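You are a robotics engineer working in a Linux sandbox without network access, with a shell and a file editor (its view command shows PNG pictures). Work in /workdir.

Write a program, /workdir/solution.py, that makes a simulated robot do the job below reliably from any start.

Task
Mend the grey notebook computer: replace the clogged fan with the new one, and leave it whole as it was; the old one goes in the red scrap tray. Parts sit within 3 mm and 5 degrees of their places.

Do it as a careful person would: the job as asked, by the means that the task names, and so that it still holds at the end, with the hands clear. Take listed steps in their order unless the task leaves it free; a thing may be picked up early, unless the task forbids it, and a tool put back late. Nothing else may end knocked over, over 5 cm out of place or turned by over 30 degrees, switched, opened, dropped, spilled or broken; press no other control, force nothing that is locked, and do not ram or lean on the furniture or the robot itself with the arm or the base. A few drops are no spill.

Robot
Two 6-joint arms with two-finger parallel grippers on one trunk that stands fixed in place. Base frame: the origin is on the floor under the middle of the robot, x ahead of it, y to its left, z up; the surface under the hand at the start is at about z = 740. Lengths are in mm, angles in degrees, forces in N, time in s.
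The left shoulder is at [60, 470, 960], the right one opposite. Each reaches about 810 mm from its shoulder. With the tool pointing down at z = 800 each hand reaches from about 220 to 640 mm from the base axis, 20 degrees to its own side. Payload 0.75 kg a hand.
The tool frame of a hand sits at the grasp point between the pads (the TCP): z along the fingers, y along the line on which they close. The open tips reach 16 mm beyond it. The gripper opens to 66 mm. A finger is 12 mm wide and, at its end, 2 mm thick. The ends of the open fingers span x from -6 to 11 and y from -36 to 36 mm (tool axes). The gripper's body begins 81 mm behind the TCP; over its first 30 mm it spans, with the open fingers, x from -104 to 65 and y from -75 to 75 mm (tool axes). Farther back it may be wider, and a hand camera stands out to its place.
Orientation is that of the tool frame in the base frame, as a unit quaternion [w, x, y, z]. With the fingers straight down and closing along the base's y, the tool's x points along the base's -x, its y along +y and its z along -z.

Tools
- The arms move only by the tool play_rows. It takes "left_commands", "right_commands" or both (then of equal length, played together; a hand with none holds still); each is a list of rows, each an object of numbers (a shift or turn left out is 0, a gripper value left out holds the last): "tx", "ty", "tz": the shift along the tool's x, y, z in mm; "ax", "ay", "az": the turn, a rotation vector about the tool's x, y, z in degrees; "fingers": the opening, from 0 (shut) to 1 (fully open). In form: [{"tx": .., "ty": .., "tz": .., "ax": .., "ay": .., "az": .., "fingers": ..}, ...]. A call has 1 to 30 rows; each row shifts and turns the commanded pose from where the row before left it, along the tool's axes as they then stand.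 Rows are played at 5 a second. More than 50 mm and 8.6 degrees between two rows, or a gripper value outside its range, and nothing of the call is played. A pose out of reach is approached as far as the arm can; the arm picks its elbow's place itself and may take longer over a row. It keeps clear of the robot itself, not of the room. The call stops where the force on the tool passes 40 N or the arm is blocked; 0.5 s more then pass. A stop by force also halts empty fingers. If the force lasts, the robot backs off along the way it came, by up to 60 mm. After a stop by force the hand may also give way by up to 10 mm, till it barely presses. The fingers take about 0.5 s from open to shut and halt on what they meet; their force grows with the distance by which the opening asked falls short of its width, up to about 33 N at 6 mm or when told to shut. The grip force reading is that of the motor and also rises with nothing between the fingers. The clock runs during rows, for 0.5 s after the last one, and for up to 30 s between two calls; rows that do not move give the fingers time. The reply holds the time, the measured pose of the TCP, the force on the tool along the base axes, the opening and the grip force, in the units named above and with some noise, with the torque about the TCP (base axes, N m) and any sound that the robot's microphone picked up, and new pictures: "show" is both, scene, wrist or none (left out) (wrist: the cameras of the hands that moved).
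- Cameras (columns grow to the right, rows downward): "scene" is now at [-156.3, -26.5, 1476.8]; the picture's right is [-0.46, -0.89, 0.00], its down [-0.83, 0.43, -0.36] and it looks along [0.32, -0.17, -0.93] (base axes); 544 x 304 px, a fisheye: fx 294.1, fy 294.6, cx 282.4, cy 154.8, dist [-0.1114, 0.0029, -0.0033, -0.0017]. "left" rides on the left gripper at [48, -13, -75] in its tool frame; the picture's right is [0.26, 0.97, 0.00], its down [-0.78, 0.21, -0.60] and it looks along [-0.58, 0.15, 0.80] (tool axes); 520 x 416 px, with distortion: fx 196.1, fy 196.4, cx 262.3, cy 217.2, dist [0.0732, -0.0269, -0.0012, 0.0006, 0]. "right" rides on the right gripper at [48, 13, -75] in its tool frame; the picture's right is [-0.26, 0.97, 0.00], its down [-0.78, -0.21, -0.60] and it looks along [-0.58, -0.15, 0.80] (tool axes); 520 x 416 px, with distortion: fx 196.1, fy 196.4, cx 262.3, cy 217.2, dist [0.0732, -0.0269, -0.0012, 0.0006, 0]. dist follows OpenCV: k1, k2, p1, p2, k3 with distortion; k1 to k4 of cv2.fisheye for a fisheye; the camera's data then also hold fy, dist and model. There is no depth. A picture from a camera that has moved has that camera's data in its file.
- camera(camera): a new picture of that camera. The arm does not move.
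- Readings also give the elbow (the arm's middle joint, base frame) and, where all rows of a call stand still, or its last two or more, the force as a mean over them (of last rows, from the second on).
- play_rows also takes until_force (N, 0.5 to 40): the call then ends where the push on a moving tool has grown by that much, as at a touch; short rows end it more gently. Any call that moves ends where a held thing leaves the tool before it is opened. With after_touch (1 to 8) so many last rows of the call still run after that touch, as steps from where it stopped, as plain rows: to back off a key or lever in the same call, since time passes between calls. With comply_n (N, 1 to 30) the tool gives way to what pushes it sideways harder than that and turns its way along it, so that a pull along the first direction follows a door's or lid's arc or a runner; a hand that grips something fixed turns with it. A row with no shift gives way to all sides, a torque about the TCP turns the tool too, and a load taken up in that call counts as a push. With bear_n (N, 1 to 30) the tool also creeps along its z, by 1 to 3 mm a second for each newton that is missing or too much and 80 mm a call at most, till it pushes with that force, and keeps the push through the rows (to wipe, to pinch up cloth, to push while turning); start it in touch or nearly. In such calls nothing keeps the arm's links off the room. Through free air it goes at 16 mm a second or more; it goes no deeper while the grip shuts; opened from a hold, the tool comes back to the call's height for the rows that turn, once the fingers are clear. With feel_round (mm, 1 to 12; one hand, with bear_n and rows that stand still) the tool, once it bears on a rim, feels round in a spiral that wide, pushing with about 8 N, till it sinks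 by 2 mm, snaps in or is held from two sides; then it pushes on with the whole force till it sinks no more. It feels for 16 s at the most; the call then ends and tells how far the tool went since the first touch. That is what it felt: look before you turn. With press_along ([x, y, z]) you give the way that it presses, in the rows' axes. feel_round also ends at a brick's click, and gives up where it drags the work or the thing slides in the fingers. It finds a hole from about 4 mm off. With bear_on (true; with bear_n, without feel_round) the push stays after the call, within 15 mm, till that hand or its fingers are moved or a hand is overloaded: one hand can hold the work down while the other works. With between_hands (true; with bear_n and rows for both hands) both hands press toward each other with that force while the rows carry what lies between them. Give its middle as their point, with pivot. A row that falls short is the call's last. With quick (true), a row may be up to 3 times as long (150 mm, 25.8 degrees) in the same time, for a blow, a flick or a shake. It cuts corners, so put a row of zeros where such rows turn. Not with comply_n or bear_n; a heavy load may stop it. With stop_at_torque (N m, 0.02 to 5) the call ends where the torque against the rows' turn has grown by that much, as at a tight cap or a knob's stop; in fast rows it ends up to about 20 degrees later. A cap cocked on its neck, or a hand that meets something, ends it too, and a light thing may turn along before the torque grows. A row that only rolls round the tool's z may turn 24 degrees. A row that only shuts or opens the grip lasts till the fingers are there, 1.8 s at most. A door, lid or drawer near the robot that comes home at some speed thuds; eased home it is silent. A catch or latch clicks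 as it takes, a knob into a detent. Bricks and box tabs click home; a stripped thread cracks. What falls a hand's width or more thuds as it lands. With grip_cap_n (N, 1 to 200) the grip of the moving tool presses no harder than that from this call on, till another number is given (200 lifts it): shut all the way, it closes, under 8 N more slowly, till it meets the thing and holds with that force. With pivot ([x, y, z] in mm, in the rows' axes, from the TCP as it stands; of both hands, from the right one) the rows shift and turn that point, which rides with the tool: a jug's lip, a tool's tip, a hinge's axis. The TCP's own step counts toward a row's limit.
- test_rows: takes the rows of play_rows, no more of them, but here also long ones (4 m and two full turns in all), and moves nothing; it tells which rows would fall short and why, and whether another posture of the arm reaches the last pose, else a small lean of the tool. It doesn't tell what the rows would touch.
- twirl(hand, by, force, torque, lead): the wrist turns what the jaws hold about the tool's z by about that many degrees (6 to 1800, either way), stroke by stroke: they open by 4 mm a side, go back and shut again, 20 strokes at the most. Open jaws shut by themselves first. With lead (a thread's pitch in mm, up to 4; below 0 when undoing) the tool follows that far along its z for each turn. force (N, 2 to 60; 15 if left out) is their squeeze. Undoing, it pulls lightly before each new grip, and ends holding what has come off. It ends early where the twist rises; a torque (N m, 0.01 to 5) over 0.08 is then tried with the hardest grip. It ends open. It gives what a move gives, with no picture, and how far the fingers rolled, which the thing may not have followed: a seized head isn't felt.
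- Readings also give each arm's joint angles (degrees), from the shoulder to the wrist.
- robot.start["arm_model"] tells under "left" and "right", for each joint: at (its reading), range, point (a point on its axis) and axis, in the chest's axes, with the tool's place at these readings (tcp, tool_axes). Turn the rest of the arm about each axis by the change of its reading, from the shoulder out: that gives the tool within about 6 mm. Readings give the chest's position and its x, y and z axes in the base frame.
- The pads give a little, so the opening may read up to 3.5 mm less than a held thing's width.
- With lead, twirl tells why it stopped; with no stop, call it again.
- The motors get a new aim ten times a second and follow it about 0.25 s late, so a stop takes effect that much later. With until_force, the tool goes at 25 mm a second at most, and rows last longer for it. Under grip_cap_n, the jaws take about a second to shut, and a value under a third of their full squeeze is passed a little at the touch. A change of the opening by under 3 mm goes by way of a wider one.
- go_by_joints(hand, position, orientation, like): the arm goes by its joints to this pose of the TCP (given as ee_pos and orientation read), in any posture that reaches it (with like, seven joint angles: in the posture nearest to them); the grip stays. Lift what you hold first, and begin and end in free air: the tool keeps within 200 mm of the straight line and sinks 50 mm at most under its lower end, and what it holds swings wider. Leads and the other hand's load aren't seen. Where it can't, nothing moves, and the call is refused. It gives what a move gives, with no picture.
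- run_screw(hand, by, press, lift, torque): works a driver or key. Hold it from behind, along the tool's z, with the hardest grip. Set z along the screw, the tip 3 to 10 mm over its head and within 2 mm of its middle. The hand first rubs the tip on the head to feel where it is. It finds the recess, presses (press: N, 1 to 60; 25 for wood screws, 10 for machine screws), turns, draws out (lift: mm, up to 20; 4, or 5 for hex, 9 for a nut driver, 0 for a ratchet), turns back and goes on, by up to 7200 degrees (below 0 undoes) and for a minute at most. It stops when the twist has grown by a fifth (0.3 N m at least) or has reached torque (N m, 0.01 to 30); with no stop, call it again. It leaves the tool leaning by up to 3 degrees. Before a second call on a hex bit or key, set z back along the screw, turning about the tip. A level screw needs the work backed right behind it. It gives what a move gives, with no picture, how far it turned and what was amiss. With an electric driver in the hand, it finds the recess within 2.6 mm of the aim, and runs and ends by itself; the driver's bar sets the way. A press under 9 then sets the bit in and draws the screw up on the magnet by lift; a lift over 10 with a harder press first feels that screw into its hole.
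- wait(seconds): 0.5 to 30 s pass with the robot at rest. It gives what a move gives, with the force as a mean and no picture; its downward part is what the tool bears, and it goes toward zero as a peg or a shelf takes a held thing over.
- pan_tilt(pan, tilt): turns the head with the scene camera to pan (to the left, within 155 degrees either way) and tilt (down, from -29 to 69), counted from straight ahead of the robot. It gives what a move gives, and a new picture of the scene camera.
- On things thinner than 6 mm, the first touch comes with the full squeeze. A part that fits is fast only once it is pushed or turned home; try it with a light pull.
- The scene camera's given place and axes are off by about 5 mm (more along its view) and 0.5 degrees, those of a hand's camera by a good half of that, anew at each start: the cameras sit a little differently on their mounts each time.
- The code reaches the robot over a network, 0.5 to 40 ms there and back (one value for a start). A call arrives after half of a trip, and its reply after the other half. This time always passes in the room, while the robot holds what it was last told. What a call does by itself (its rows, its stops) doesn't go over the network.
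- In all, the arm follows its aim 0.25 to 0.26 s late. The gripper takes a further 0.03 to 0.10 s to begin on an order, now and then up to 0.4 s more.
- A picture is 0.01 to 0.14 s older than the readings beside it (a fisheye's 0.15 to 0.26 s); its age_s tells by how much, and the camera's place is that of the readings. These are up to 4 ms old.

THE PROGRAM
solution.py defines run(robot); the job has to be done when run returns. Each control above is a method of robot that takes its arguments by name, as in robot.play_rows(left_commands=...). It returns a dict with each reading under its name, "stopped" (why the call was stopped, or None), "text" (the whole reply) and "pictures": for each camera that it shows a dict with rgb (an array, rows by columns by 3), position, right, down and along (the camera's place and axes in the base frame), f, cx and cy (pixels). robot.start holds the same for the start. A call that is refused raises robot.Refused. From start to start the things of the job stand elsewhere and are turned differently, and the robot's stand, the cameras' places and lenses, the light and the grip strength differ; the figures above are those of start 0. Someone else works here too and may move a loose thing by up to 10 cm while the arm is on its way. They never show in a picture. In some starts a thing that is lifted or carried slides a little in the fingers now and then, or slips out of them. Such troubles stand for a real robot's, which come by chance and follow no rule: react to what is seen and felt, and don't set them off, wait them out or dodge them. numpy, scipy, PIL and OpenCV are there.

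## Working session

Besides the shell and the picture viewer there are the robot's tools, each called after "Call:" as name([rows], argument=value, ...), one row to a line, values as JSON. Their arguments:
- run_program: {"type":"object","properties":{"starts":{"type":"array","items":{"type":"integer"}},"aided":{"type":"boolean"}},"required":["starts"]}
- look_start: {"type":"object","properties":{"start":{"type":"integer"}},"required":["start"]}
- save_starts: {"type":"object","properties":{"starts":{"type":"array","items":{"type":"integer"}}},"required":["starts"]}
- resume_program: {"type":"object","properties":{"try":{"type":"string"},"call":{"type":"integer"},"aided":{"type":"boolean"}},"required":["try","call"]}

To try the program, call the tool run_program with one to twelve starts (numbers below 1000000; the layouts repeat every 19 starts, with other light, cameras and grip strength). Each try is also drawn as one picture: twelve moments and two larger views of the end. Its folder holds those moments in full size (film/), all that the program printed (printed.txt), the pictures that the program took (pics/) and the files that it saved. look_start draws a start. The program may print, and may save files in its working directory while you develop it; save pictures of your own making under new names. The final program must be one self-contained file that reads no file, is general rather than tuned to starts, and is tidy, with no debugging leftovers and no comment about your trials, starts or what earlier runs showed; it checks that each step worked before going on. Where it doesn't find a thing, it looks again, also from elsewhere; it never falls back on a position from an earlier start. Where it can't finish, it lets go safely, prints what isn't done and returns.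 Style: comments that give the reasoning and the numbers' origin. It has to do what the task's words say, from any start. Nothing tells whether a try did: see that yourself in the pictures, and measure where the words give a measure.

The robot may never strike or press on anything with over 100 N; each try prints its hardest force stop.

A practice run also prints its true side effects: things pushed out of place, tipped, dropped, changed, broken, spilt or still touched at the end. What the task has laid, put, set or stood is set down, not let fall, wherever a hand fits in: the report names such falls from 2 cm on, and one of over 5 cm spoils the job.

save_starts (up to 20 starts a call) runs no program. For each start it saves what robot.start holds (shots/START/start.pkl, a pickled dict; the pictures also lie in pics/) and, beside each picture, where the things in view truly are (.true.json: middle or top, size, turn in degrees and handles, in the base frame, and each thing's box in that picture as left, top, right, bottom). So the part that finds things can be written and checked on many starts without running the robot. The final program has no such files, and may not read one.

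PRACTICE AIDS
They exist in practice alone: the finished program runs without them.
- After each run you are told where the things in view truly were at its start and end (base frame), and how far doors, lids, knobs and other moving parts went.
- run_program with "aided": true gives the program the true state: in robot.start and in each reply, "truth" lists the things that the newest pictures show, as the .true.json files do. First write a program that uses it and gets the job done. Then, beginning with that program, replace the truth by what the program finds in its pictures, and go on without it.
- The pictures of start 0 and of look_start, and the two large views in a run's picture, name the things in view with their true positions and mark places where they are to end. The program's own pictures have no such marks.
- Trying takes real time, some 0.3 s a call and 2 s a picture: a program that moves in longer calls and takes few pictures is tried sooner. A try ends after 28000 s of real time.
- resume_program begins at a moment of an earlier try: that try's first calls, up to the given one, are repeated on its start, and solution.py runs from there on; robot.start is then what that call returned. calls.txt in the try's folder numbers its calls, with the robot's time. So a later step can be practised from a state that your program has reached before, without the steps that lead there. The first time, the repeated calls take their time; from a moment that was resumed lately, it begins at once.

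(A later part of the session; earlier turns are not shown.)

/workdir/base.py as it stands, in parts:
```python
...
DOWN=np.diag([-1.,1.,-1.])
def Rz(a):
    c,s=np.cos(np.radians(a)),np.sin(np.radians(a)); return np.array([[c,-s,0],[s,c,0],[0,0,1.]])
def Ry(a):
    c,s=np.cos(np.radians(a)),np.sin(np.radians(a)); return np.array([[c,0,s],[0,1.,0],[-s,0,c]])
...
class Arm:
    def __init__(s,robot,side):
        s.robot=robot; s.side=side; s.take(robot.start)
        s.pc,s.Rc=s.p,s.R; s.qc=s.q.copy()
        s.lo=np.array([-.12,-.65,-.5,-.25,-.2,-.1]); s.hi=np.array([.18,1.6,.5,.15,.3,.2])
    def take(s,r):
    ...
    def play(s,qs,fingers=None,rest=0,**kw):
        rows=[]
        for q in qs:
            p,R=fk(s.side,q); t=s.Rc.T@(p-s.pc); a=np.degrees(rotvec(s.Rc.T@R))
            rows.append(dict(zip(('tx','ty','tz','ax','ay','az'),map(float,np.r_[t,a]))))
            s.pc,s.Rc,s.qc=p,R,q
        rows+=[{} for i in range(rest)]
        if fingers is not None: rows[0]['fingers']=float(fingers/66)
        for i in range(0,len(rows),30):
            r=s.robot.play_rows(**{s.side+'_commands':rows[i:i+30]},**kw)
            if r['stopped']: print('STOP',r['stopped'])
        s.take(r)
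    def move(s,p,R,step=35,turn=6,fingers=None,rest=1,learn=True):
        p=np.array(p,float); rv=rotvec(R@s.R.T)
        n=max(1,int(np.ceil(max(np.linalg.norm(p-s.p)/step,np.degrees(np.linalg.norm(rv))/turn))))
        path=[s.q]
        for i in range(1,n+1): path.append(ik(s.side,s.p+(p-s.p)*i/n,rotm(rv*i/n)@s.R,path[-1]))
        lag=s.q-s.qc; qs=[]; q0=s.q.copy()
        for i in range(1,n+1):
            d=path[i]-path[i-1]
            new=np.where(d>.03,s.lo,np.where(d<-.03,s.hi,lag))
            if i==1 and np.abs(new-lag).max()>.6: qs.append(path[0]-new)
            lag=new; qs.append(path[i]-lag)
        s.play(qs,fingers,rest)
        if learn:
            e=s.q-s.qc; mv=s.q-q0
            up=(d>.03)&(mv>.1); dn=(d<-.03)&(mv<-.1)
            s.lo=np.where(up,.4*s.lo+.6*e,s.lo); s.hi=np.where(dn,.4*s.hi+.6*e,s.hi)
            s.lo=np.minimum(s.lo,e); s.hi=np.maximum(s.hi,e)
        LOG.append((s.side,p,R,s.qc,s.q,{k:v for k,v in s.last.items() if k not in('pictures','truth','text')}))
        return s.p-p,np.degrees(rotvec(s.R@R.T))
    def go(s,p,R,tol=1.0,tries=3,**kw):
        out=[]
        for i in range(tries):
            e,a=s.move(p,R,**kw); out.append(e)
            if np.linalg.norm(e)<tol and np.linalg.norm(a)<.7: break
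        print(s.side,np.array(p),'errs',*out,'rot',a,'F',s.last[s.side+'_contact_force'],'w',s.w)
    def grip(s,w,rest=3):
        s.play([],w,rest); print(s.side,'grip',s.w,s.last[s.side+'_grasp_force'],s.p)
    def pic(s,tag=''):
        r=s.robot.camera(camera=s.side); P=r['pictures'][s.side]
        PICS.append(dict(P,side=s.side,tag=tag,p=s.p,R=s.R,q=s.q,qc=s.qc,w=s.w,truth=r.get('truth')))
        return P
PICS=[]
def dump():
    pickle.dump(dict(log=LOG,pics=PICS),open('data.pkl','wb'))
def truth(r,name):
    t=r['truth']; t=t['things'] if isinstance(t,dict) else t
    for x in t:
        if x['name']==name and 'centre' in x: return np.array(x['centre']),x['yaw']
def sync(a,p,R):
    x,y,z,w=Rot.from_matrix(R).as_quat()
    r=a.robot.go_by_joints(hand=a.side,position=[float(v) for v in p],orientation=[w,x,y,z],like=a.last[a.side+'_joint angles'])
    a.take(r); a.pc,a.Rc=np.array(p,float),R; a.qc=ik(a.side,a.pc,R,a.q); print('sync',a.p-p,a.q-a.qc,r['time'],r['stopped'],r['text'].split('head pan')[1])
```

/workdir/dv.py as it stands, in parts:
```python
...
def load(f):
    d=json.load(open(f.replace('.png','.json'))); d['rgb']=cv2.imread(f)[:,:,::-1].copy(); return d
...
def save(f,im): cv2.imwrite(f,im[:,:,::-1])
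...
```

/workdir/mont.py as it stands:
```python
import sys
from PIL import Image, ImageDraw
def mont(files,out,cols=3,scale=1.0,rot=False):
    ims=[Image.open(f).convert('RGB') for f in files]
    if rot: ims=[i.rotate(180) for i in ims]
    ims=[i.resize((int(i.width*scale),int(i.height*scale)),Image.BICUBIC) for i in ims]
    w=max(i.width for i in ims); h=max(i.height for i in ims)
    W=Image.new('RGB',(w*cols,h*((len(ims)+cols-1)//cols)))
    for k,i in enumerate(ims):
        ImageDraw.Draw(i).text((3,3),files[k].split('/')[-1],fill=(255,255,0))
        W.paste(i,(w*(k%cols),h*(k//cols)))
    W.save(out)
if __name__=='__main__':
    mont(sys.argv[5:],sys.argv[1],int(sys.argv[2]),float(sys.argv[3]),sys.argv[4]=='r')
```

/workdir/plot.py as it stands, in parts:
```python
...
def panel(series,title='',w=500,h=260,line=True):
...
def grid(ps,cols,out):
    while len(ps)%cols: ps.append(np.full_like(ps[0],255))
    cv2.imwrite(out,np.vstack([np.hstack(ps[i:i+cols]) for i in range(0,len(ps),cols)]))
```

```bash
cd /workdir; python3 - <<'E'
from plot import *; import pickle
np.set_printoptions(precision=2,suppress=True,linewidth=200)
o=pickle.load(open('runs/007_start0/fine.pkl','rb')); ps=[]
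for ax in range(3):
    T=o[ax]; n=np.arange(len(T))
    ps.append(panel([(n,T[:,3+k]-T[0,3+k]) for k in range(3)]+[(n,T[:,ax]-T[0,ax])],f'axis {ax}: xyz (blue,red,green), cmd orange',600,280))
    ps.append(panel([(n,T[:,6+k]) for k in range(6)],'joint lag',600,280))
    ps.append(panel([(n,T[:,12+k]) for k in range(3)],'F',600,280))
grid(ps,3,'pics/p.png')
print(o['touch'][:26,2:])
E
```

```text
[[796.29 279.2  201.3  797.     0.28   0.11  -0.41  -0.34   0.59   0.48   1.6   -0.9    3.7 ]
 [795.29 279.   201.9  796.3    0.24  -0.01  -0.28  -0.34   0.58   0.44   0.8   -1.2    2.5 ]
 [794.29 278.9  202.1  794.5    0.18   0.12  -0.27  -0.21   0.52   0.28   0.    -0.6    7.7 ]
 [793.29 278.9  202.1  794.5    0.23  -0.07  -0.23  -0.35   0.6    0.44  -0.3    0.4   10.7 ]
 [792.29 279.   202.1  794.5    0.22  -0.21  -0.27  -0.35   0.78   0.43  -1.2    0.7   14.  ]
 [791.29 279.   202.1  794.4    0.22  -0.35  -0.29  -0.35   0.94   0.43  -2.3    2.1   17.4 ]
 [790.29 279.   202.1  794.4    0.22  -0.51  -0.31  -0.35   1.11   0.43  -2.6    3.5   20.6 ]
 [789.29 279.1  202.1  794.4    0.2   -0.65  -0.34  -0.35   1.29   0.42  -4.4    3.5   24.  ]
 [788.29 279.1  202.1  794.4    0.2   -0.81  -0.36  -0.35   1.46   0.42  -5.3    3.3   24.  ]
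 [787.29 279.1  202.1  794.4    0.2   -0.96  -0.38  -0.35   1.64   0.42  -5.7    7.3   29.8 ]
 [787.29 279.1  202.1  794.4    0.16  -1.    -0.31  -0.24   1.52   0.3   -5.5    6.3   29.4 ]
 [787.29 279.2  202.1  794.4    0.15  -1.    -0.32  -0.24   1.52   0.28  -5.7    6.6   29.8 ]
 [787.29 279.2  202.1  794.4    0.15  -1.    -0.32  -0.24   1.52   0.28  -6.4    5.2   28.5 ]
 [788.79 279.2  202.1  794.4    0.15  -0.76  -0.29  -0.24   1.26   0.28  -7.1    5.9   25.  ]
 [790.29 279.1  202.1  794.4    0.16  -0.54  -0.25  -0.24   1.     0.29  -5.7    5.    21.6 ]
 [791.79 279.1  202.1  794.4    0.16  -0.31  -0.22  -0.24   0.74   0.29  -4.3    4.1   19.1 ]
 [793.29 279.   202.1  794.5    0.18  -0.1   -0.18  -0.24   0.48   0.3   -4.8    3.    11.2 ]
 [794.79 279.   202.1  794.5    0.18   0.13  -0.14  -0.23   0.22   0.3   -3.     2.7    7.  ]
 [796.29 279.   202.1  794.5    0.13   0.39  -0.16  -0.1    0.06   0.14  -0.3   -0.4    3.6 ]
 [797.79 278.7  202.4  794.6    0.22   0.55  -0.05  -0.34  -0.21   0.43  -1.1    1.8    0.1 ]
 [799.29 277.9  203.2  794.7    0.17   0.8   -0.07  -0.16  -0.04   0.23  -1.6    1.4    0.3 ]
 [800.79 277.2  204.1  794.4    0.19   1.11  -0.09  -0.21   0.08   0.3   -1.     1.2   -0.6 ]
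 [802.29 277.2  204.2  794.5    0.18   1.31  -0.03  -0.21  -0.18   0.28   1.1   -1.8   -1.7 ]
 [803.79 276.8  204.5  794.5    0.19   1.55  -0.01  -0.19  -0.28   0.27   2.3   -2.2   -2.1 ]
 [805.29 276.5  205.2  794.7    0.15   1.72   0.07  -0.16  -0.37   0.21   0.7   -1.    -2.5 ]
 [806.79 275.7  206.1  795.     0.14   1.89   0.13  -0.12  -0.27   0.16   1.5   -2.6   -3.3 ]]
```

View /workdir/pics/p.png

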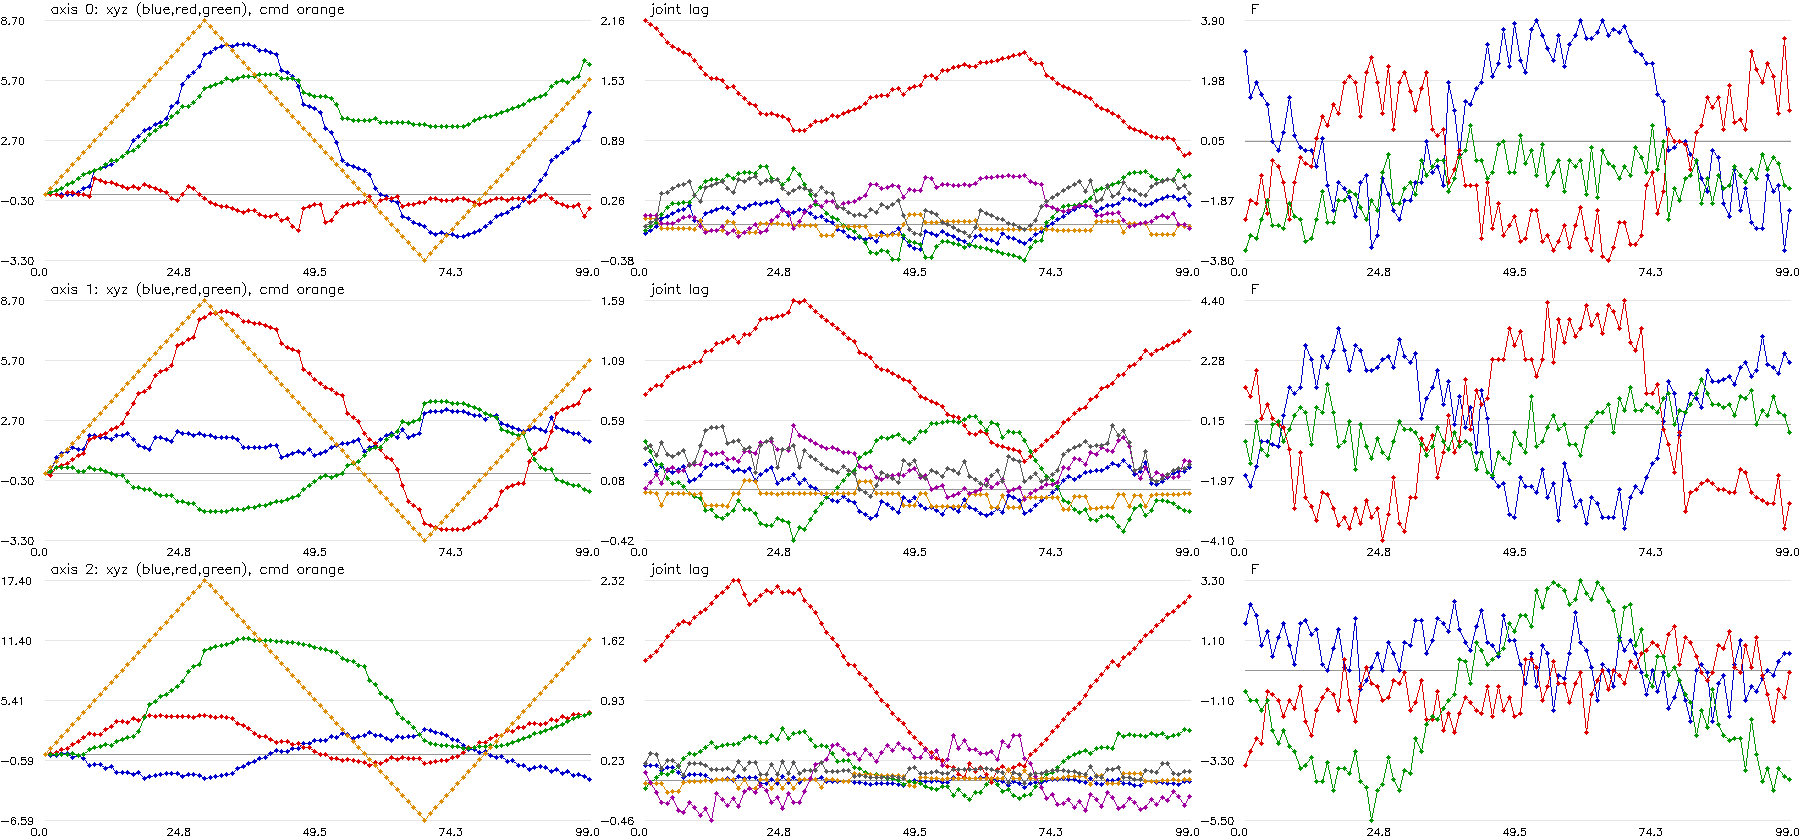

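```bash
cd /workdir; python3 - <<'E'
s=open('base.py').read()
s=s.replace("s.lo=np.array([-.12,-.65,-.5,-.25,-.2,-.1]); s.hi=np.array([.18,1.6,.5,.15,.3,.2])","s.lo=np.array([-.12,.1,-.35,-.2,-.2,-.15]); s.hi=np.array([.2,2.2,.5,.15,.35,.3])")
s=s.replace("s.lo=np.minimum(s.lo,e); s.hi=np.maximum(s.hi,e)","")
s=s.replace("s.lo=np.where(up,.4*s.lo+.6*e,s.lo); s.hi=np.where(dn,.4*s.hi+.6*e,s.hi)","s.lo=np.where(up,.6*s.lo+.4*e,s.lo); s.hi=np.where(dn,.6*s.hi+.4*e,s.hi)")
s=s.replace("if r['stopped']: print('STOP',r['stopped'])","if r['stopped']: print('STOP',r['stopped'])\n            if 'heard' in r['text']: print('HEARD',r['text'].split('heard')[1],[k for k in r if 'hea' in k])")
s+='''
def down(a,xy,O,z0,z1,step=2,fmax=9):
    z=z0
    while z>z1:
        z-=step; a.move([xy[0],xy[1],z],O,learn=False); F=a.last[a.side+'_contact_force']; print('  ',z,a.p,F)
        if F[2]>fmax: break
'''
open('base.py','w').write(s)
E
cat base.py > solution.py; cat >> solution.py <<'E'
def run(robot):
    L=Arm(robot,'left'); R=Arm(robot,'right')
    O=Rz(90)@DOWN
    sync(L,[367,100,840],O)
    sync(R,[330,-150,950],DOWN)
    L.grip(30)
    L.go([366,99,800],O); L.pic()
    down(L,(366,99),O,790,775); L.pic()
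    L.grip(0); L.pic()
    for dz in (2,4,8,14,30):
        L.move([366,99,781+dz],O,step=3,learn=False); print(dz,L.p,L.last['left_contact_force'],L.w); L.pic()
    L.go([300,160,900],Rz(90)@Ry(0)@DOWN); L.pic()
    R.go([300,20,850],Rz(90)@Ry(-50)@DOWN); R.pic()
    R.go([300,90,860],Rz(90)@Ry(-70)@DOWN); R.pic()
    R.go([300,-150,950],DOWN)
    L.go([270,200,820],O)
    down(L,(270,200),O,806,785); L.pic()
    L.grip(30); L.pic()
    L.go([270,200,830],O); L.pic(); L.grip(66)
    L.go([387,99,840],DOWN); L.pic()
    L.go([387,99,800],DOWN); L.pic()
    down(L,(390,99),DOWN,784,764,3); L.pic()
    L.grip(0); L.pic()
    for dz in (2,4,8,14,30,70):
        L.move([390,99,770+dz],DOWN,step=3,learn=False); print(dz,L.p,L.last['left_contact_force'],L.w); L.pic()
    L.go([280,100,830],DOWN)
    down(L,(280,100),DOWN,806,785); L.pic()
    L.grip(66)
    L.go([280,100,840],DOWN); L.pic()
    h=np.array([375,100,782.])
    for d,y,t in [((-20,0,80),0,25),((-10,0,40),0,30),((0,0,30),0,0),((0,0,30),45,0),((0,0,30),90,0),((0,0,50),90,30),((0,0,40),0,0),((0,0,40),-45,0),((0,0,40),-90,0)]:
        L.go(h+d,Rz(y)@Ry(t)@DOWN,tries=1); L.pic()
    L.go(h+[0,0,60],DOWN)
    dump()
E
```

```text
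(no output)
```

Call:
resume_program(try="runs/006_start0", call=111, aided=true)

```text
start 0: the program ran to its end; ended at 244 s after 119 calls; force stops 0; side effects: none; picture: runs/008_start0/film.png
truly, at the start (base frame, mm): new fan middle [321.0, -67.0, 745.0], turned 34.0 degrees; service hatch middle [375.0, 100.0, 782.0], turned -90.0 degrees; red scrap tray top [410.0, -250.0, 744.0], turned -90.0 degrees; grey notebook computer middle [340.0, 175.0, 764.0], turned -90.0 degrees; red scrap tray middle [410.0, -250.0, 754.0], turned -90.0 degrees; leaflet middle [657.0, 106.0, 873.0], turned -75.0 degrees
truly, at the end (base frame, mm): new fan middle [321.0, -67.0, 745.0], turned 34.0 degrees; fan clamp middle [270.0, 202.0, 783.0], turned -92.0 degrees; service hatch middle [340.0, 441.0, 746.0], turned -92.0 degrees; clogged fan middle [272.0, 103.0, 783.0], turned -91.0 degrees; red scrap tray top [410.0, -250.0, 744.0], turned -90.0 degrees; grey notebook computer middle [340.0, 175.0, 764.0], turned -90.0 degrees; red scrap tray middle [410.0, -250.0, 754.0], turned -90.0 degrees; leaflet middle [657.0, 106.0, 873.0], turned -75.0 degrees
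 794 [269.9 200.8 794.3] [-0.4, 1.0, 10.2]
left grip 29.8 0.0 [269.  200.9 794.7]
left [270 200 830] errs [-1.2 -0.7  1.4] [ 0.1 -1.1  0.3] [-0.3 -0.4 -0.5] rot [0.08 0.08 0.  ] F [-2.8, 3.6, -0.6] w 29.6
left grip 65.8 0.0 [269.8 199.6 829.5]
left [387  99 840] errs [-2.1  1.2 -4.3] [-0.7  0.4 -2. ] [-1.1  1.4 -3.3] rot [0.46 0.34 0.11] F [5.0, -6.3, -1.7] w 65.8
left [387  99 800] errs [-0.8  1.3 -1.3] [-0.3 -0.2 -0.9] rot [ 0.   -0.11  0.  ] F [0.9, -0.1, -2.8] w 65.8
   781 [388.8  98.7 779. ] [-4.9, 5.5, 2.3]
   778 [389.7  97.9 776.5] [-1.9, 2.6, 2.4]
   775 [389.9  99.  773.6] [-2.5, 3.5, 1.6]
   772 [389.2  99.8 769.8] [-2.6, 0.7, 5.8]
   769 [390.2  98.6 769.7] [-6.3, 6.7, 5.9]
   766 [390.4  98.4 769.6] [-1.5, 2.4, 10.8]
left grip 52.7 33.1 [390.8  97.7 769.4]
2 [390.1  99.2 770. ] [9.9, -9.5, -4.2] 52.7
4 [390.2  99.2 770.4] [1.8, -1.4, -4.7] 52.7
8 [390.1  99.2 773.8] [1.5, -2.2, -4.7] 52.7
14 [390.3  98.9 779.3] [0.9, -0.3, -4.2] 52.7
30 [389.2  99.1 795.6] [3.1, -3.6, -3.8] 52.7
70 [388.4  99.  836.3] [-0.4, 0.2, -3.6] 52.7
left [280 100 830] errs [ 0.9  0.1 -1. ] [ 0.3  0.5 -0.7] rot [0.23 0.34 0.  ] F [3.6, -7.6, -2.1] w 52.7
   804 [277.7 101.5 802.8] [1.0, -0.7, 2.0]
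   802 [279.1 100.9 801.1] [-3.1, 3.5, 0.5]
   800 [278.9 102.2 797.9] [0.5, -1.5, 1.5]
   798 [280.  100.1 797.9] [-3.7, 6.1, 1.2]
   796 [279.2 101.3 794.7] [0.7, 0.1, 14.6]
left grip 66.3 0.1 [279.4 101.6 794.9]
left [280 100 840] errs [ 1.1 -0.9  0. ] [-1.   0.3  0.6] [-0.4  0.  -0.8] rot [-0.11 -0.11  0.  ] F [-2.8, 4.3, 2.2] w 66.3
left [355. 100. 862.] errs [-1.1  0.3 -1.8] rot [ 0.06 -0.18 -0.25] F [-6.9, 5.0, 0.4] w 66.3
left [365. 100. 822.] errs [-0.8 -0.1 -2.6] rot [0.39 0.02 0.13] F [-7.8, 5.7, 1.2] w 66.3
left [375. 100. 812.] errs [-1.2  1.  -1.5] rot [-0.11  0.34  0.  ] F [4.8, -5.2, -1.7] w 66.3
left [375. 100. 812.] errs [-1.2 -0.1  0.5] rot [ 0.19 -0.17 -0.23] F [1.1, -0.4, -3.1] w 66.3
left [375. 100. 812.] errs [-1.  -1.7  2.5] rot [-0.16  0.    0.16] F [0.0, -1.6, -2.3] w 66.3
left [375. 100. 832.] errs [-0.7  0.5  0.9] rot [-0.1  -0.45 -0.13] F [4.6, -4.0, -2.9] w 66.3
left [375. 100. 822.] errs [-0.8 -0.1  0.2] rot [ 0.11 -0.11  0.46] F [-4.5, 5.8, 1.6] w 66.3
left [375. 100. 822.] errs [-0.9 -1.3 -0.6] rot [ 0.09  0.21 -0.13] F [-2.0, 2.7, 2.0] w 66.3
left [375. 100. 822.] errs [-0.6  0.  -1.4] rot [ 0.08  0.08 -0.08] F [5.6, -6.6, -2.6] w 66.3
left [375. 100. 842.] errs [ 0.4  0.8 -1.1] [-0.2  0.7 -0.5] rot [0.11 0.11 0.11] F [-4.4, 6.2, 0.1] w 66.3
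```

```bash
cd /workdir; head -32 runs/008_start0/printed.txt | cut -c1-130; python3 - <<'E'
import glob
from mont import mont
f=sorted(glob.glob('runs/008_start0/pics/*left.png'))+sorted(glob.glob('runs/008_start0/pics/*right.png'))
print([x[-13:-9] for x in f])
f=[x for x in f]
mont([f[i] for i in (2,3,8,-2,-1,12,14,16,21,22,-10,-8)],'pics/m2.png',3,1,True)
E
```

```text
sync [-1.7  3.4 -4.9] [-0.17  0.08  0.92  0.18 -0.55  0.07] 113.6 None , tilt: [9.9, 50.0]
sync [-2.1 -5.9 -4.8] [-0.24  0.09  0.84 -0.14  0.46 -0.31] 114.7 None , tilt: [9.9, 50.0]
left grip 30.0 0.1 [365.3 102.9 835. ]
left [366  99 800] errs [-0.3  1.  -1.8] [-0.5  1.3 -3.6] [-0.1  1.  -2.5] rot [0.24 0.24 0.32] F [1.3, -1.3, -2.3] w 30.0
   788 [365.3 100.2 787.4] [1.2, -1.7, 2.0]
   786 [365.8  99.8 785.2] [-4.1, 5.5, 2.4]
   784 [365.9  99.5 783.8] [-3.4, 4.3, 1.9]
   782 [366.3  99.  781.9] [-2.6, 3.4, 2.5]
   780 [366.2  99.5 780.5] [2.4, -2.5, 8.0]
   778 [366.7  99.1 780.5] [-2.8, 5.4, 8.3]
   776 [366.7  98.8 780.4] [-1.4, 2.8, 13.4]
HEARD : pop ['head pan, tilt', 'heard']
left grip 9.1 33.0 [366.9  98.4 780.5]
2 [366.5  98.9 781. ] [0.6, 0.2, -2.4] 9.0
4 [366.3  98.9 782. ] [1.8, -0.9, -3.7] 9.0
8 [366.6  99.1 784.1] [4.5, -3.7, -4.0] 9.0
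14 [363.8 100.  789.4] [1.5, -0.2, -3.6] 9.0
30 [363.4 100.  805.6] [0.6, -0.8, -4.9] 9.0
left [300 160 900] errs [ 0.5 -0.2 -4. ] [-0.4  0.8 -1.7] [-0.6  0.  -0.5] rot [0.   0.   0.16] F [-0.2, 0.0, -4.5] w 8.8
right [300  20 850] errs [ 0.  -2.4 -1.9] [ 0.3 -1.5 -1.4] [-0.7 -0.8 -1.5] rot [-0.13 -0.07  0.15] F [-2.1, -3.4, 1.2] w 66.0
right [300  90 860] errs [-1.  -2.1 -3.9] [-0.4 -1.  -2. ] [ 0.1  0.  -0.1] rot [-0.15 -0.09  0.13] F [-1.1, -1.8, -3.0] w 66.0
right [ 300 -150  950] errs [-0.9 -1.1  0.1] [ 0.7 -0.4 -0.1] rot [ 0.    0.   -0.23] F [-2.3, -5.2, -1.3] w 66.0
left [270 200 820] errs [0.5 1.1 1. ] [0.4 1.1 0. ] [ 1.2  0.6 -0.1] rot [-0.08 -0.08  0.16] F [-1.8, 3.3, 1.8] w 8.8
   804 [270.4 201.2 805.1] [1.6, -0.6, 2.9]
   802 [270.8 201.  802.3] [-1.7, 3.1, 2.8]
   800 [270.6 200.5 800.2] [-2.5, 3.9, 1.8]
   798 [269.7 201.3 797.3] [-0.1, 0.4, 2.8]
   796 [270.3 200.6 795.8] [0.0, -1.1, 2.5]
   794 [269.9 200.8 794.3] [-0.4, 1.0, 10.2]
left grip 29.8 0.0 [269.  200.9 794.7]
left [270 200 830] errs [-1.2 -0.7  1.4] [ 0.1 -1.1  0.3] [-0.3 -0.4 -0.5] rot [0.08 0.08 0.  ] F [-2.8, 3.6, -0.6] w 29.6
left grip 65.8 0.0 [269.8 199.6 829.5]
['/141', '/150', '/152', '/154', '/157', '/159', '/161', '/163', '/168', '/191', '/193', '/197', '/203', '/206', '/214', '/216', '/218', '/220', '/223', '/225', '/227', '/229', '/238', '/244', '/246', '/248', '/250', '/252', '/254', '/257', '/259', '/261', '/263', '173_', '177_']
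```

View /workdir/pics/m2.png

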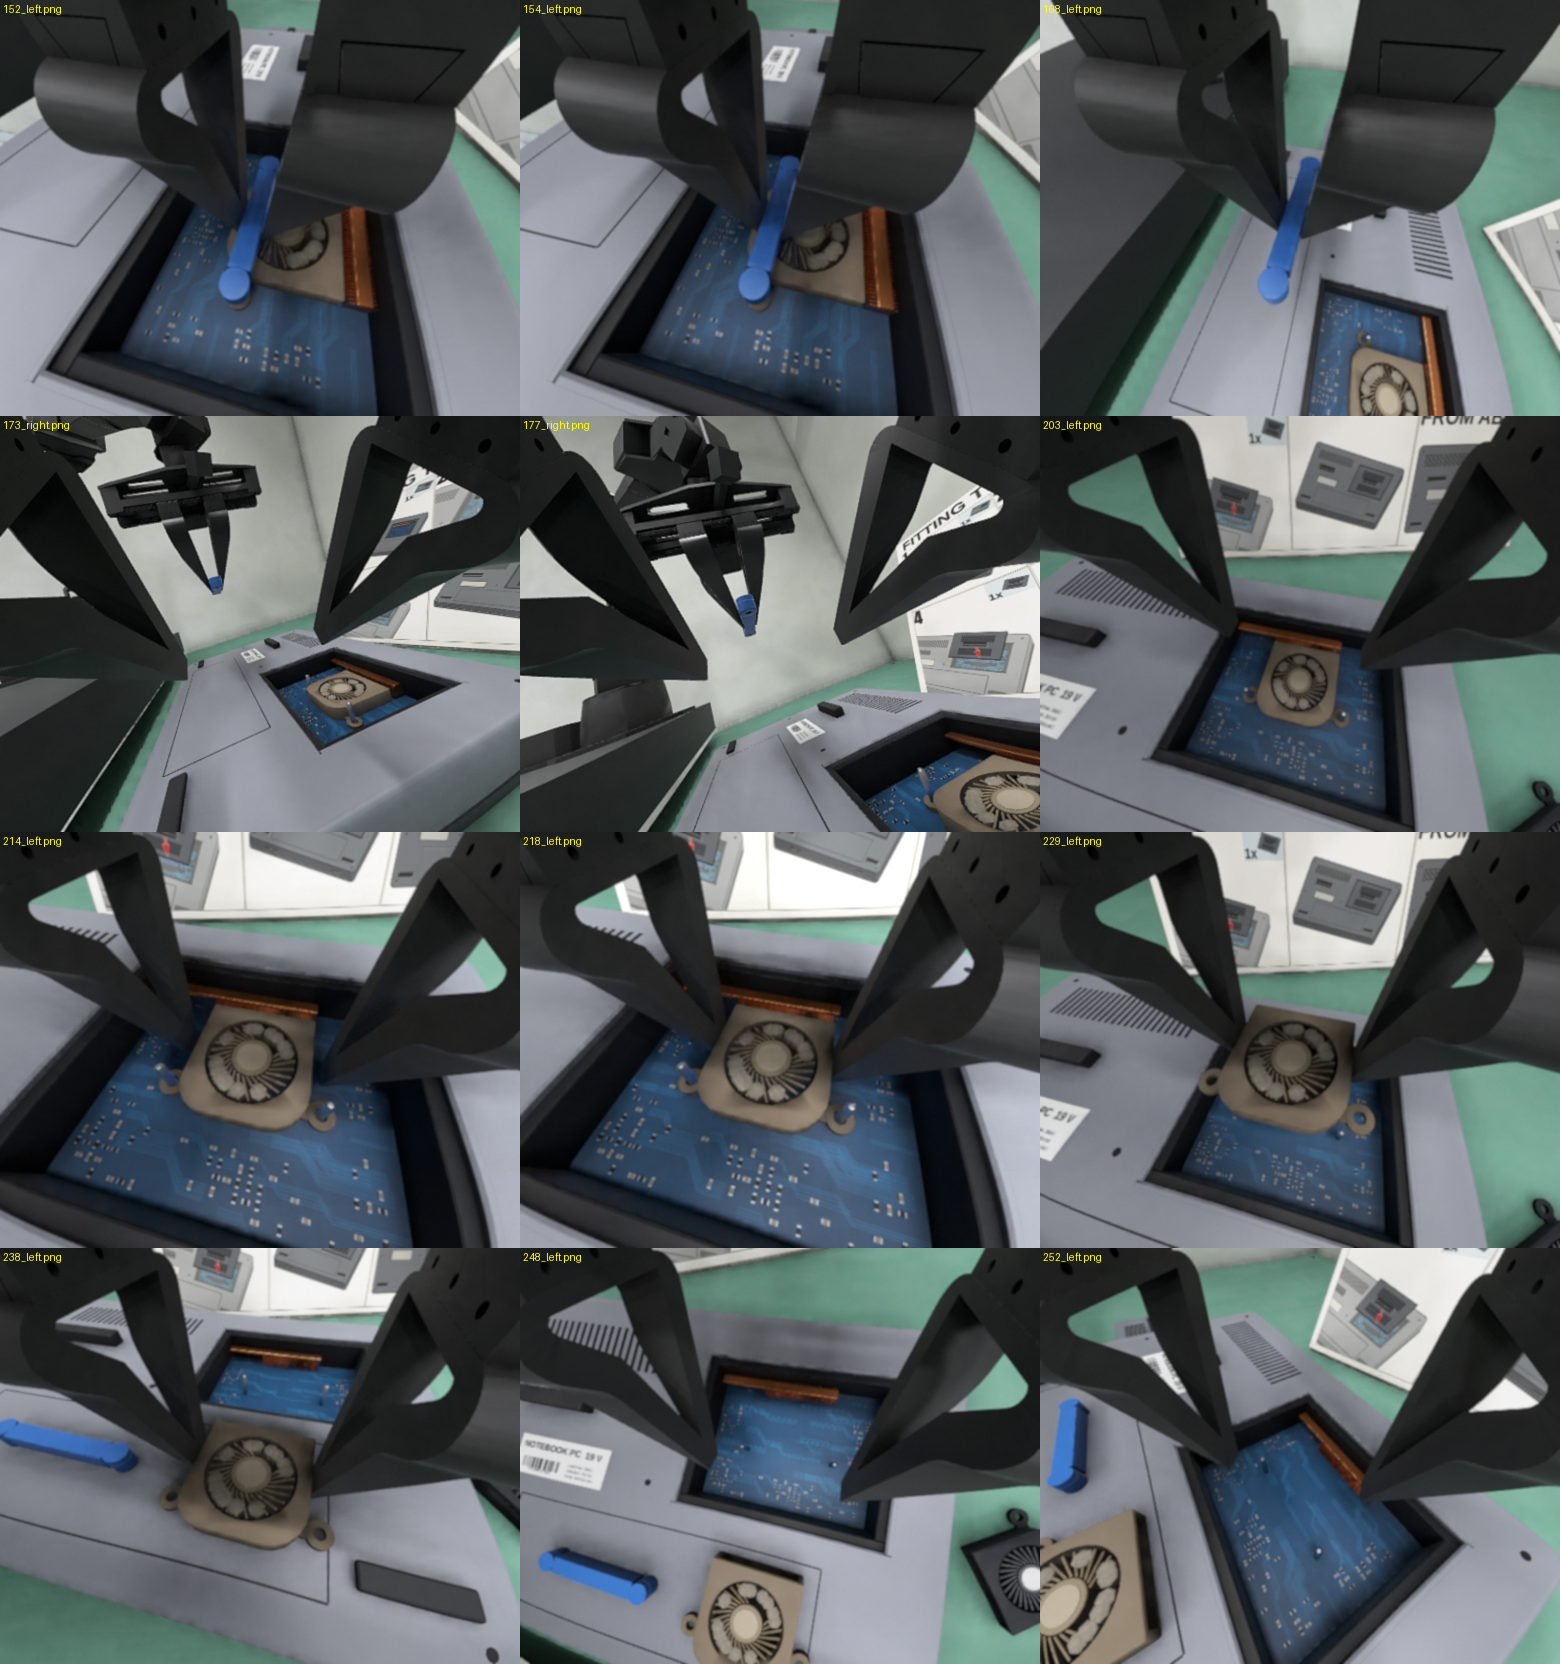

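```bash
cd /workdir; python3 - <<'E'
from dv import *
ims=[]
for f in ['runs/008_start0/pics/246_left.png','runs/005_start0/pics/065_left.png','runs/008_start0/pics/168_left.png']:
    im=cv2.resize(load(f)['rgb'],None,fx=1.25,fy=1.25)
    im=(255*(im/255.)**.6).astype(np.uint8)
    for x in range(0,520,40): cv2.line(im,(int(x*1.25),0),(int(x*1.25),520),(255,255,0)); cv2.putText(im,str(x),(int(x*1.25),10),0,.35,(255,0,0))
    for y in range(0,416,40): cv2.line(im,(0,int(y*1.25)),(650,int(y*1.25)),(255,255,0)); cv2.putText(im,str(y),(0,int(y*1.25)),0,.35,(255,0,0))
    ims.append(im)
save('pics/o.png',np.hstack(ims))
E
```

```text
(no output)
```

View /workdir/pics/o.png

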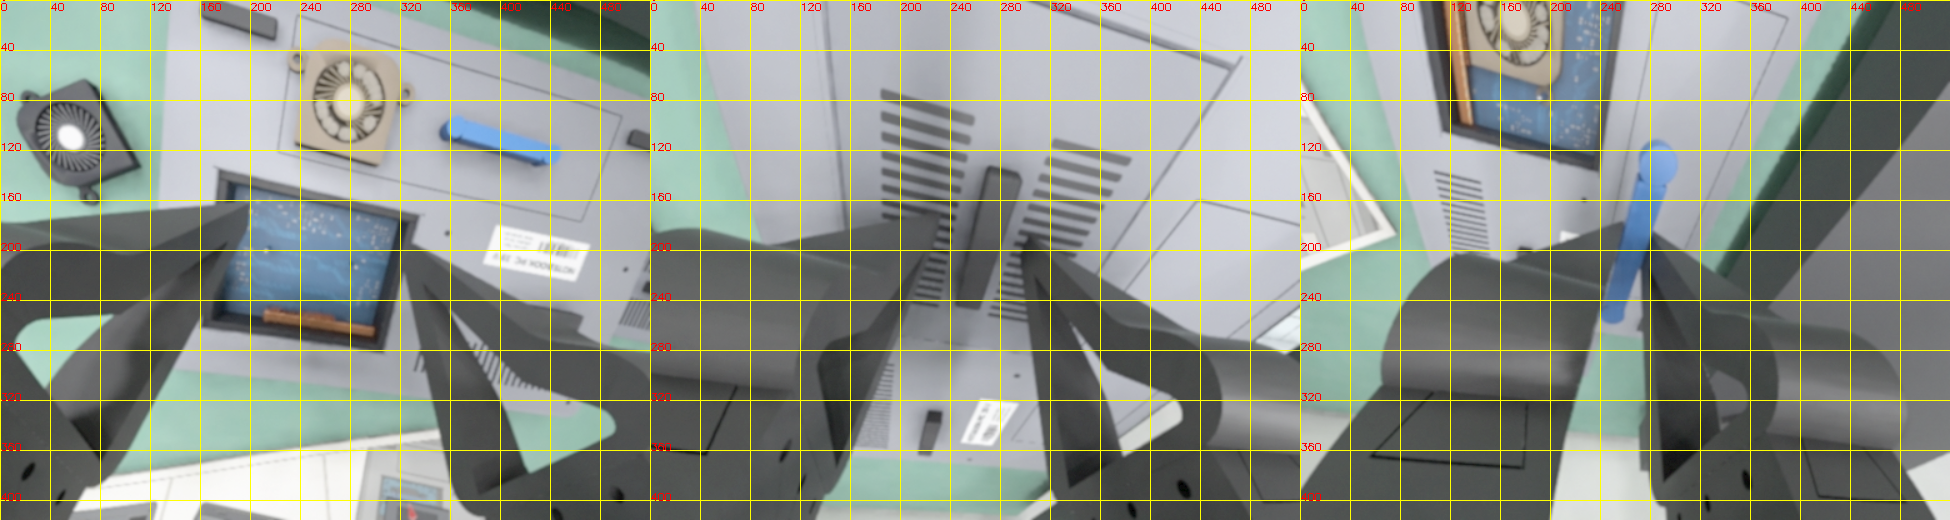

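```bash
cd /workdir; python3 - <<'E'
from dv import *
rows=[]
for side in ('left','right'):
    ims=[]
    for s in range(16):
        im=cv2.imread(f'shots/{s}/pics/000_{side}.png')[140:240,170:360,::-1]
        im=(255*(im/255.)**.7).astype(np.uint8)
        im=cv2.resize(im,None,fx=2,fy=2,interpolation=cv2.INTER_CUBIC)
        for x in range(0,380,40): cv2.line(im,(x,0),(x,200),(255,255,0))
        for y in range(0,200,40): cv2.line(im,(0,y),(380,y),(255,255,0))
        ims.append(im)
    rows+= [np.hstack(ims[i:i+4]) for i in range(0,8,4)]
save('pics/o.png',np.vstack(rows))
E
```

```text
(no output)
```

View /workdir/pics/o.png

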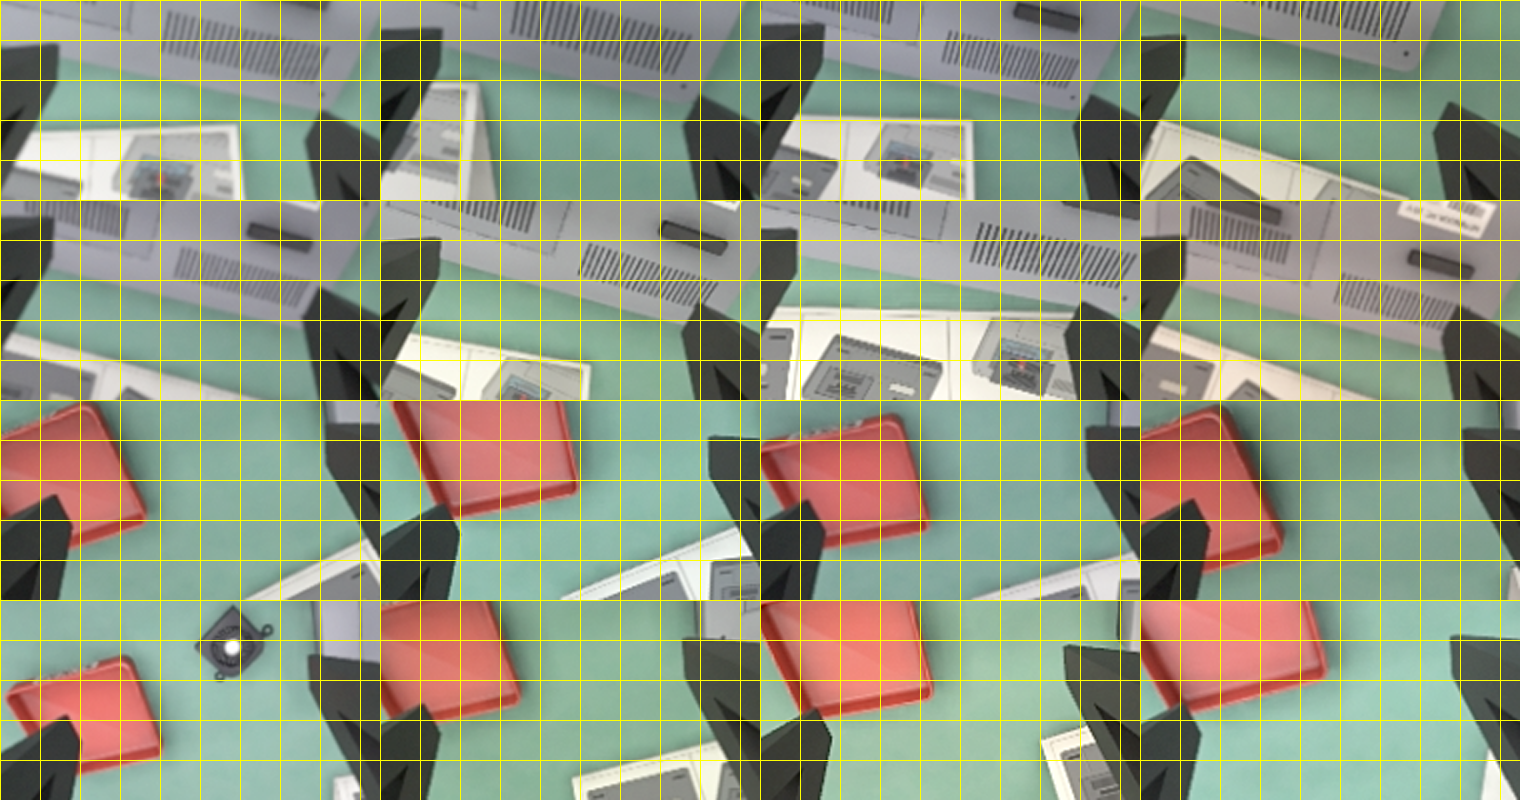

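```bash
cd /workdir; cat base.py > solution.py; cat >> solution.py <<'E'
def run(robot):
    L=Arm(robot,'left'); R=Arm(robot,'right')
    r=robot.pan_tilt(pan=0,tilt=52); PICS.append(dict(r['pictures']['scene'],side='scene',tag='scene',truth=r['truth']))
    h,_=truth(r,'service hatch'); f,_=truth(r,'new fan'); t,_=truth(r,'red scrap tray')
    sync(L,[330,330,1000],DOWN); sync(R,[330,-330,1000],DOWN)
    r=robot.camera(camera='scene'); PICS.append(dict(r['pictures']['scene'],side='scene',tag='scene2',truth=r['truth']))
    for a,p,O in ((L,[330,h[1]+330,830],Rz(90)@Ry(30)@DOWN),(R,[300,min(t[1]-100,-350),850],Rz(-30)@Ry(20)@DOWN)):
        a.go(p,O,tries=1)
        for w in (66,40,12,66):
            a.grip(w); a.pic('finger')
    for d,y,tl in [((-40,80,130),0,10),((-10,0,60),0,0),((-10,0,25),0,-10),((-10,0,60),0,0),((0,0,60),90,10),((0,0,30),90,10),((0,0,100),90,10),((-100,100,40),90,0),((-100,-20,40),0,0),((-60,200,100),-60,0)]:
        L.go(h+d,Rz(y)@Ry(tl)@DOWN,tries=1); L.pic('nb')
    L.go([330,400,950],DOWN,tries=1)
    for p,y,tl in [(f+[-30,-20,150],0,0),(f+[-30,-20,80],45,0),(f+[-30,-20,60],90,-10),([280,-40,840],90,0),([280,-40,840],0,0),([280,-40,840],-60,0),(t+[0,0,100],0,0)]:
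        R.go(p,Rz(y)@Ry(tl)@DOWN,tries=1); R.pic('fan')
    dump()
E
sed -i "s/^        print(s.side,np.array(p),'errs'/        if 0: print(s.side,np.array(p),'errs'/; s/; print(s.side,'grip'.*//; s/; print('sync'.*//" solution.py
```

```text
(no output)
```

Call:
run_program(starts=[1,2,4,6,7,12,15,17], aided=true)

```text
start 1: the program ran to its end; ended at 69 s after 57 calls; force stops 0; side effects: none; picture: runs/009_start1/film.png
truly, at the start (base frame, mm): new fan middle [305.0, -166.0, 745.0], turned 157.0 degrees; service hatch middle [375.0, 50.0, 782.0], turned -90.0 degrees; red scrap tray top [410.0, -300.0, 744.0], turned -90.0 degrees; grey notebook computer middle [340.0, 125.0, 764.0], turned -90.0 degrees; red scrap tray middle [410.0, -300.0, 754.0], turned -90.0 degrees; leaflet middle [647.0, -54.0, 873.0], turned -75.0 degrees
truly, at the end (base frame, mm): new fan middle [305.0, -166.0, 745.0], turned 157.0 degrees; service hatch middle [375.0, 50.0, 782.0], turned -90.0 degrees; red scrap tray top [410.0, -300.0, 744.0], turned -90.0 degrees; red scrap tray middle [410.0, -300.0, 754.0], turned -90.0 degrees; grey notebook computer middle [340.0, 125.0, 764.0], turned -90.0 degrees; leaflet middle [647.0, -54.0, 873.0], turned -75.0 degrees

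start 2: the program ran to its end; ended at 71 s after 57 calls; force stops 0; side effects: none; picture: runs/009_start2/film.png
truly, at the start (base frame, mm): new fan middle [322.0, 45.0, 745.0], turned -168.0 degrees; service hatch middle [375.0, 200.0, 782.0], turned -90.0 degrees; red scrap tray top [410.0, -150.0, 744.0], turned -90.0 degrees; grey notebook computer middle [340.0, 275.0, 764.0], turned -90.0 degrees; red scrap tray middle [410.0, -150.0, 754.0], turned -90.0 degrees; leaflet middle [653.0, 164.0, 873.0], turned -79.0 degrees
truly, at the end (base frame, mm): new fan middle [322.0, 45.0, 745.0], turned -168.0 degrees; service hatch middle [375.0, 200.0, 782.0], turned -90.0 degrees; red scrap tray top [410.0, -150.0, 744.0], turned -90.0 degrees; red scrap tray middle [410.0, -150.0, 754.0], turned -90.0 degrees; grey notebook computer middle [340.0, 275.0, 764.0], turned -90.0 degrees; leaflet middle [653.0, 164.0, 873.0], turned -79.0 degrees

start 4: the program ran to its end; ended at 68 s after 57 calls; force stops 0; side effects: none; picture: runs/009_start4/film.png
truly, at the start (base frame, mm): new fan middle [370.0, -79.0, 745.0], turned 122.0 degrees; service hatch middle [375.0, 100.0, 782.0], turned -90.0 degrees; red scrap tray top [410.0, -250.0, 744.0], turned -90.0 degrees; grey notebook computer middle [340.0, 175.0, 764.0], turned -90.0 degrees; red scrap tray middle [410.0, -250.0, 754.0], turned -90.0 degrees; leaflet middle [682.0, 209.0, 873.0], turned -95.0 degrees
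truly, at the end (base frame, mm): new fan middle [370.0, -79.0, 745.0], turned 122.0 degrees; service hatch middle [375.0, 100.0, 782.0], turned -90.0 degrees; red scrap tray top [410.0, -250.0, 744.0], turned -90.0 degrees; red scrap tray middle [410.0, -250.0, 754.0], turned -90.0 degrees; grey notebook computer middle [340.0, 175.0, 764.0], turned -90.0 degrees; leaflet middle [682.0, 209.0, 873.0], turned -95.0 degrees

start 6: the program crashed; ended at 56 s after 50 calls; force stops 0; side effects: none; picture: runs/009_start6/film.png
truly, at the start (base frame, mm): new fan middle [257.0, -189.0, 745.0], turned 36.0 degrees; service hatch middle [375.0, 0.0, 782.0], turned -90.0 degrees; red scrap tray top [410.0, -350.0, 744.0], turned -90.0 degrees; grey notebook computer middle [340.0, 75.0, 764.0], turned -90.0 degrees; leaflet middle [613.0, 46.0, 873.0], turned -80.0 degrees; red scrap tray middle [410.0, -350.0, 754.0], turned -90.0 degrees
truly, at the end (base frame, mm): new fan middle [257.0, -189.0, 745.0], turned 36.0 degrees; service hatch middle [375.0, 0.0, 782.0], turned -90.0 degrees; red scrap tray top [410.0, -350.0, 744.0], turned -90.0 degrees; red scrap tray middle [410.0, -350.0, 754.0], turned -90.0 degrees; grey notebook computer middle [340.0, 75.0, 764.0], turned -90.0 degrees
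Traceback (most recent call last):
  File "solution.py", line 116, in run
    R.go(p,Rz(y)@Ry(tl)@DOWN,tries=1); R.pic('fan')
    ~~~~^^^^^^^^^^^^^^^^^^^^^^^^^^^^^
  File "solution.py", line 76, in go
    e,a=s.move(p,R,**kw); out.append(e)
        ~~~~~~^^^^^^^^^^
  File "solution.py", line 65, in move
    s.play(qs,fingers,rest)
    ~~~~~~^^^^^^^^^^^^^^^^^
  File "solution.py", line 50, in play
    r=s.robot.play_rows(**{s.side+'_commands':rows[i:i+30]},**kw)
Refused: row 1 steps farther than a row can; nothing moved

start 7: the program ran to its end; ended at 68 s after 57 calls; force stops 0; side effects: none; picture: runs/009_start7/film.png
truly, at the start (base frame, mm): new fan middle [375.0, -108.0, 745.0], turned 153.0 degrees; service hatch middle [375.0, 100.0, 782.0], turned -90.0 degrees; red scrap tray top [410.0, -250.0, 744.0], turned -90.0 degrees; red scrap tray middle [410.0, -250.0, 754.0], turned -90.0 degrees; grey notebook computer middle [340.0, 175.0, 764.0], turned -90.0 degrees; leaflet middle [648.0, 157.0, 873.0], turned -98.0 degrees
truly, at the end (base frame, mm): new fan middle [375.0, -108.0, 745.0], turned 153.0 degrees; service hatch middle [375.0, 100.0, 782.0], turned -90.0 degrees; red scrap tray top [410.0, -250.0, 744.0], turned -90.0 degrees; red scrap tray middle [410.0, -250.0, 754.0], turned -90.0 degrees; grey notebook computer middle [340.0, 175.0, 764.0], turned -90.0 degrees; leaflet middle [648.0, 157.0, 873.0], turned -98.0 degrees

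start 12: the program ran to its end; ended at 68 s after 57 calls; force stops 0; side effects: none; picture: runs/009_start12/film.png
truly, at the start (base frame, mm): new fan middle [336.0, -156.0, 745.0], turned -77.0 degrees; service hatch middle [425.0, 50.0, 782.0], turned -90.0 degrees; red scrap tray top [460.0, -300.0, 744.0], turned -90.0 degrees; grey notebook computer middle [390.0, 125.0, 764.0], turned -90.0 degrees; red scrap tray middle [460.0, -300.0, 754.0], turned -90.0 degrees
truly, at the end (base frame, mm): new fan middle [336.0, -156.0, 745.0], turned -77.0 degrees; service hatch middle [425.0, 50.0, 782.0], turned -90.0 degrees; red scrap tray top [460.0, -300.0, 744.0], turned -90.0 degrees; red scrap tray middle [460.0, -300.0, 754.0], turned -90.0 degrees; grey notebook computer middle [390.0, 125.0, 764.0], turned -90.0 degrees

start 15: the program ran to its end; ended at 70 s after 57 calls; force stops 0; side effects: none; picture: runs/009_start15/film.png
truly, at the start (base frame, mm): new fan middle [514.0, -136.0, 745.0], turned 58.0 degrees; service hatch middle [475.0, 50.0, 782.0], turned -90.0 degrees; red scrap tray top [510.0, -300.0, 744.0], turned -90.0 degrees; grey notebook computer middle [440.0, 125.0, 764.0], turned -90.0 degrees; leaflet middle [721.0, 166.0, 873.0], turned -87.0 degrees; red scrap tray middle [510.0, -300.0, 754.0], turned -90.0 degrees
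truly, at the end (base frame, mm): new fan middle [514.0, -136.0, 745.0], turned 58.0 degrees; service hatch middle [475.0, 50.0, 782.0], turned -90.0 degrees; red scrap tray top [510.0, -300.0, 744.0], turned -90.0 degrees; red scrap tray middle [510.0, -300.0, 754.0], turned -90.0 degrees; grey notebook computer middle [440.0, 125.0, 764.0], turned -90.0 degrees

start 17: the program ran to its end; ended at 69 s after 57 calls; force stops 0; side effects: none; picture: runs/009_start17/film.png
truly, at the start (base frame, mm): new fan middle [472.0, -83.0, 745.0], turned 147.0 degrees; service hatch middle [425.0, 100.0, 782.0], turned -90.0 degrees; red scrap tray top [460.0, -250.0, 744.0], turned -90.0 degrees; grey notebook computer middle [390.0, 175.0, 764.0], turned -90.0 degrees; red scrap tray middle [460.0, -250.0, 754.0], turned -90.0 degrees; leaflet middle [722.0, 177.0, 873.0], turned -103.0 degrees
truly, at the end (base frame, mm): new fan middle [472.0, -83.0, 745.0], turned 147.0 degrees; service hatch middle [425.0, 100.0, 782.0], turned -90.0 degrees; red scrap tray top [460.0, -250.0, 744.0], turned -90.0 degrees; red scrap tray middle [460.0, -250.0, 754.0], turned -90.0 degrees; grey notebook computer middle [390.0, 175.0, 764.0], turned -90.0 degrees
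```

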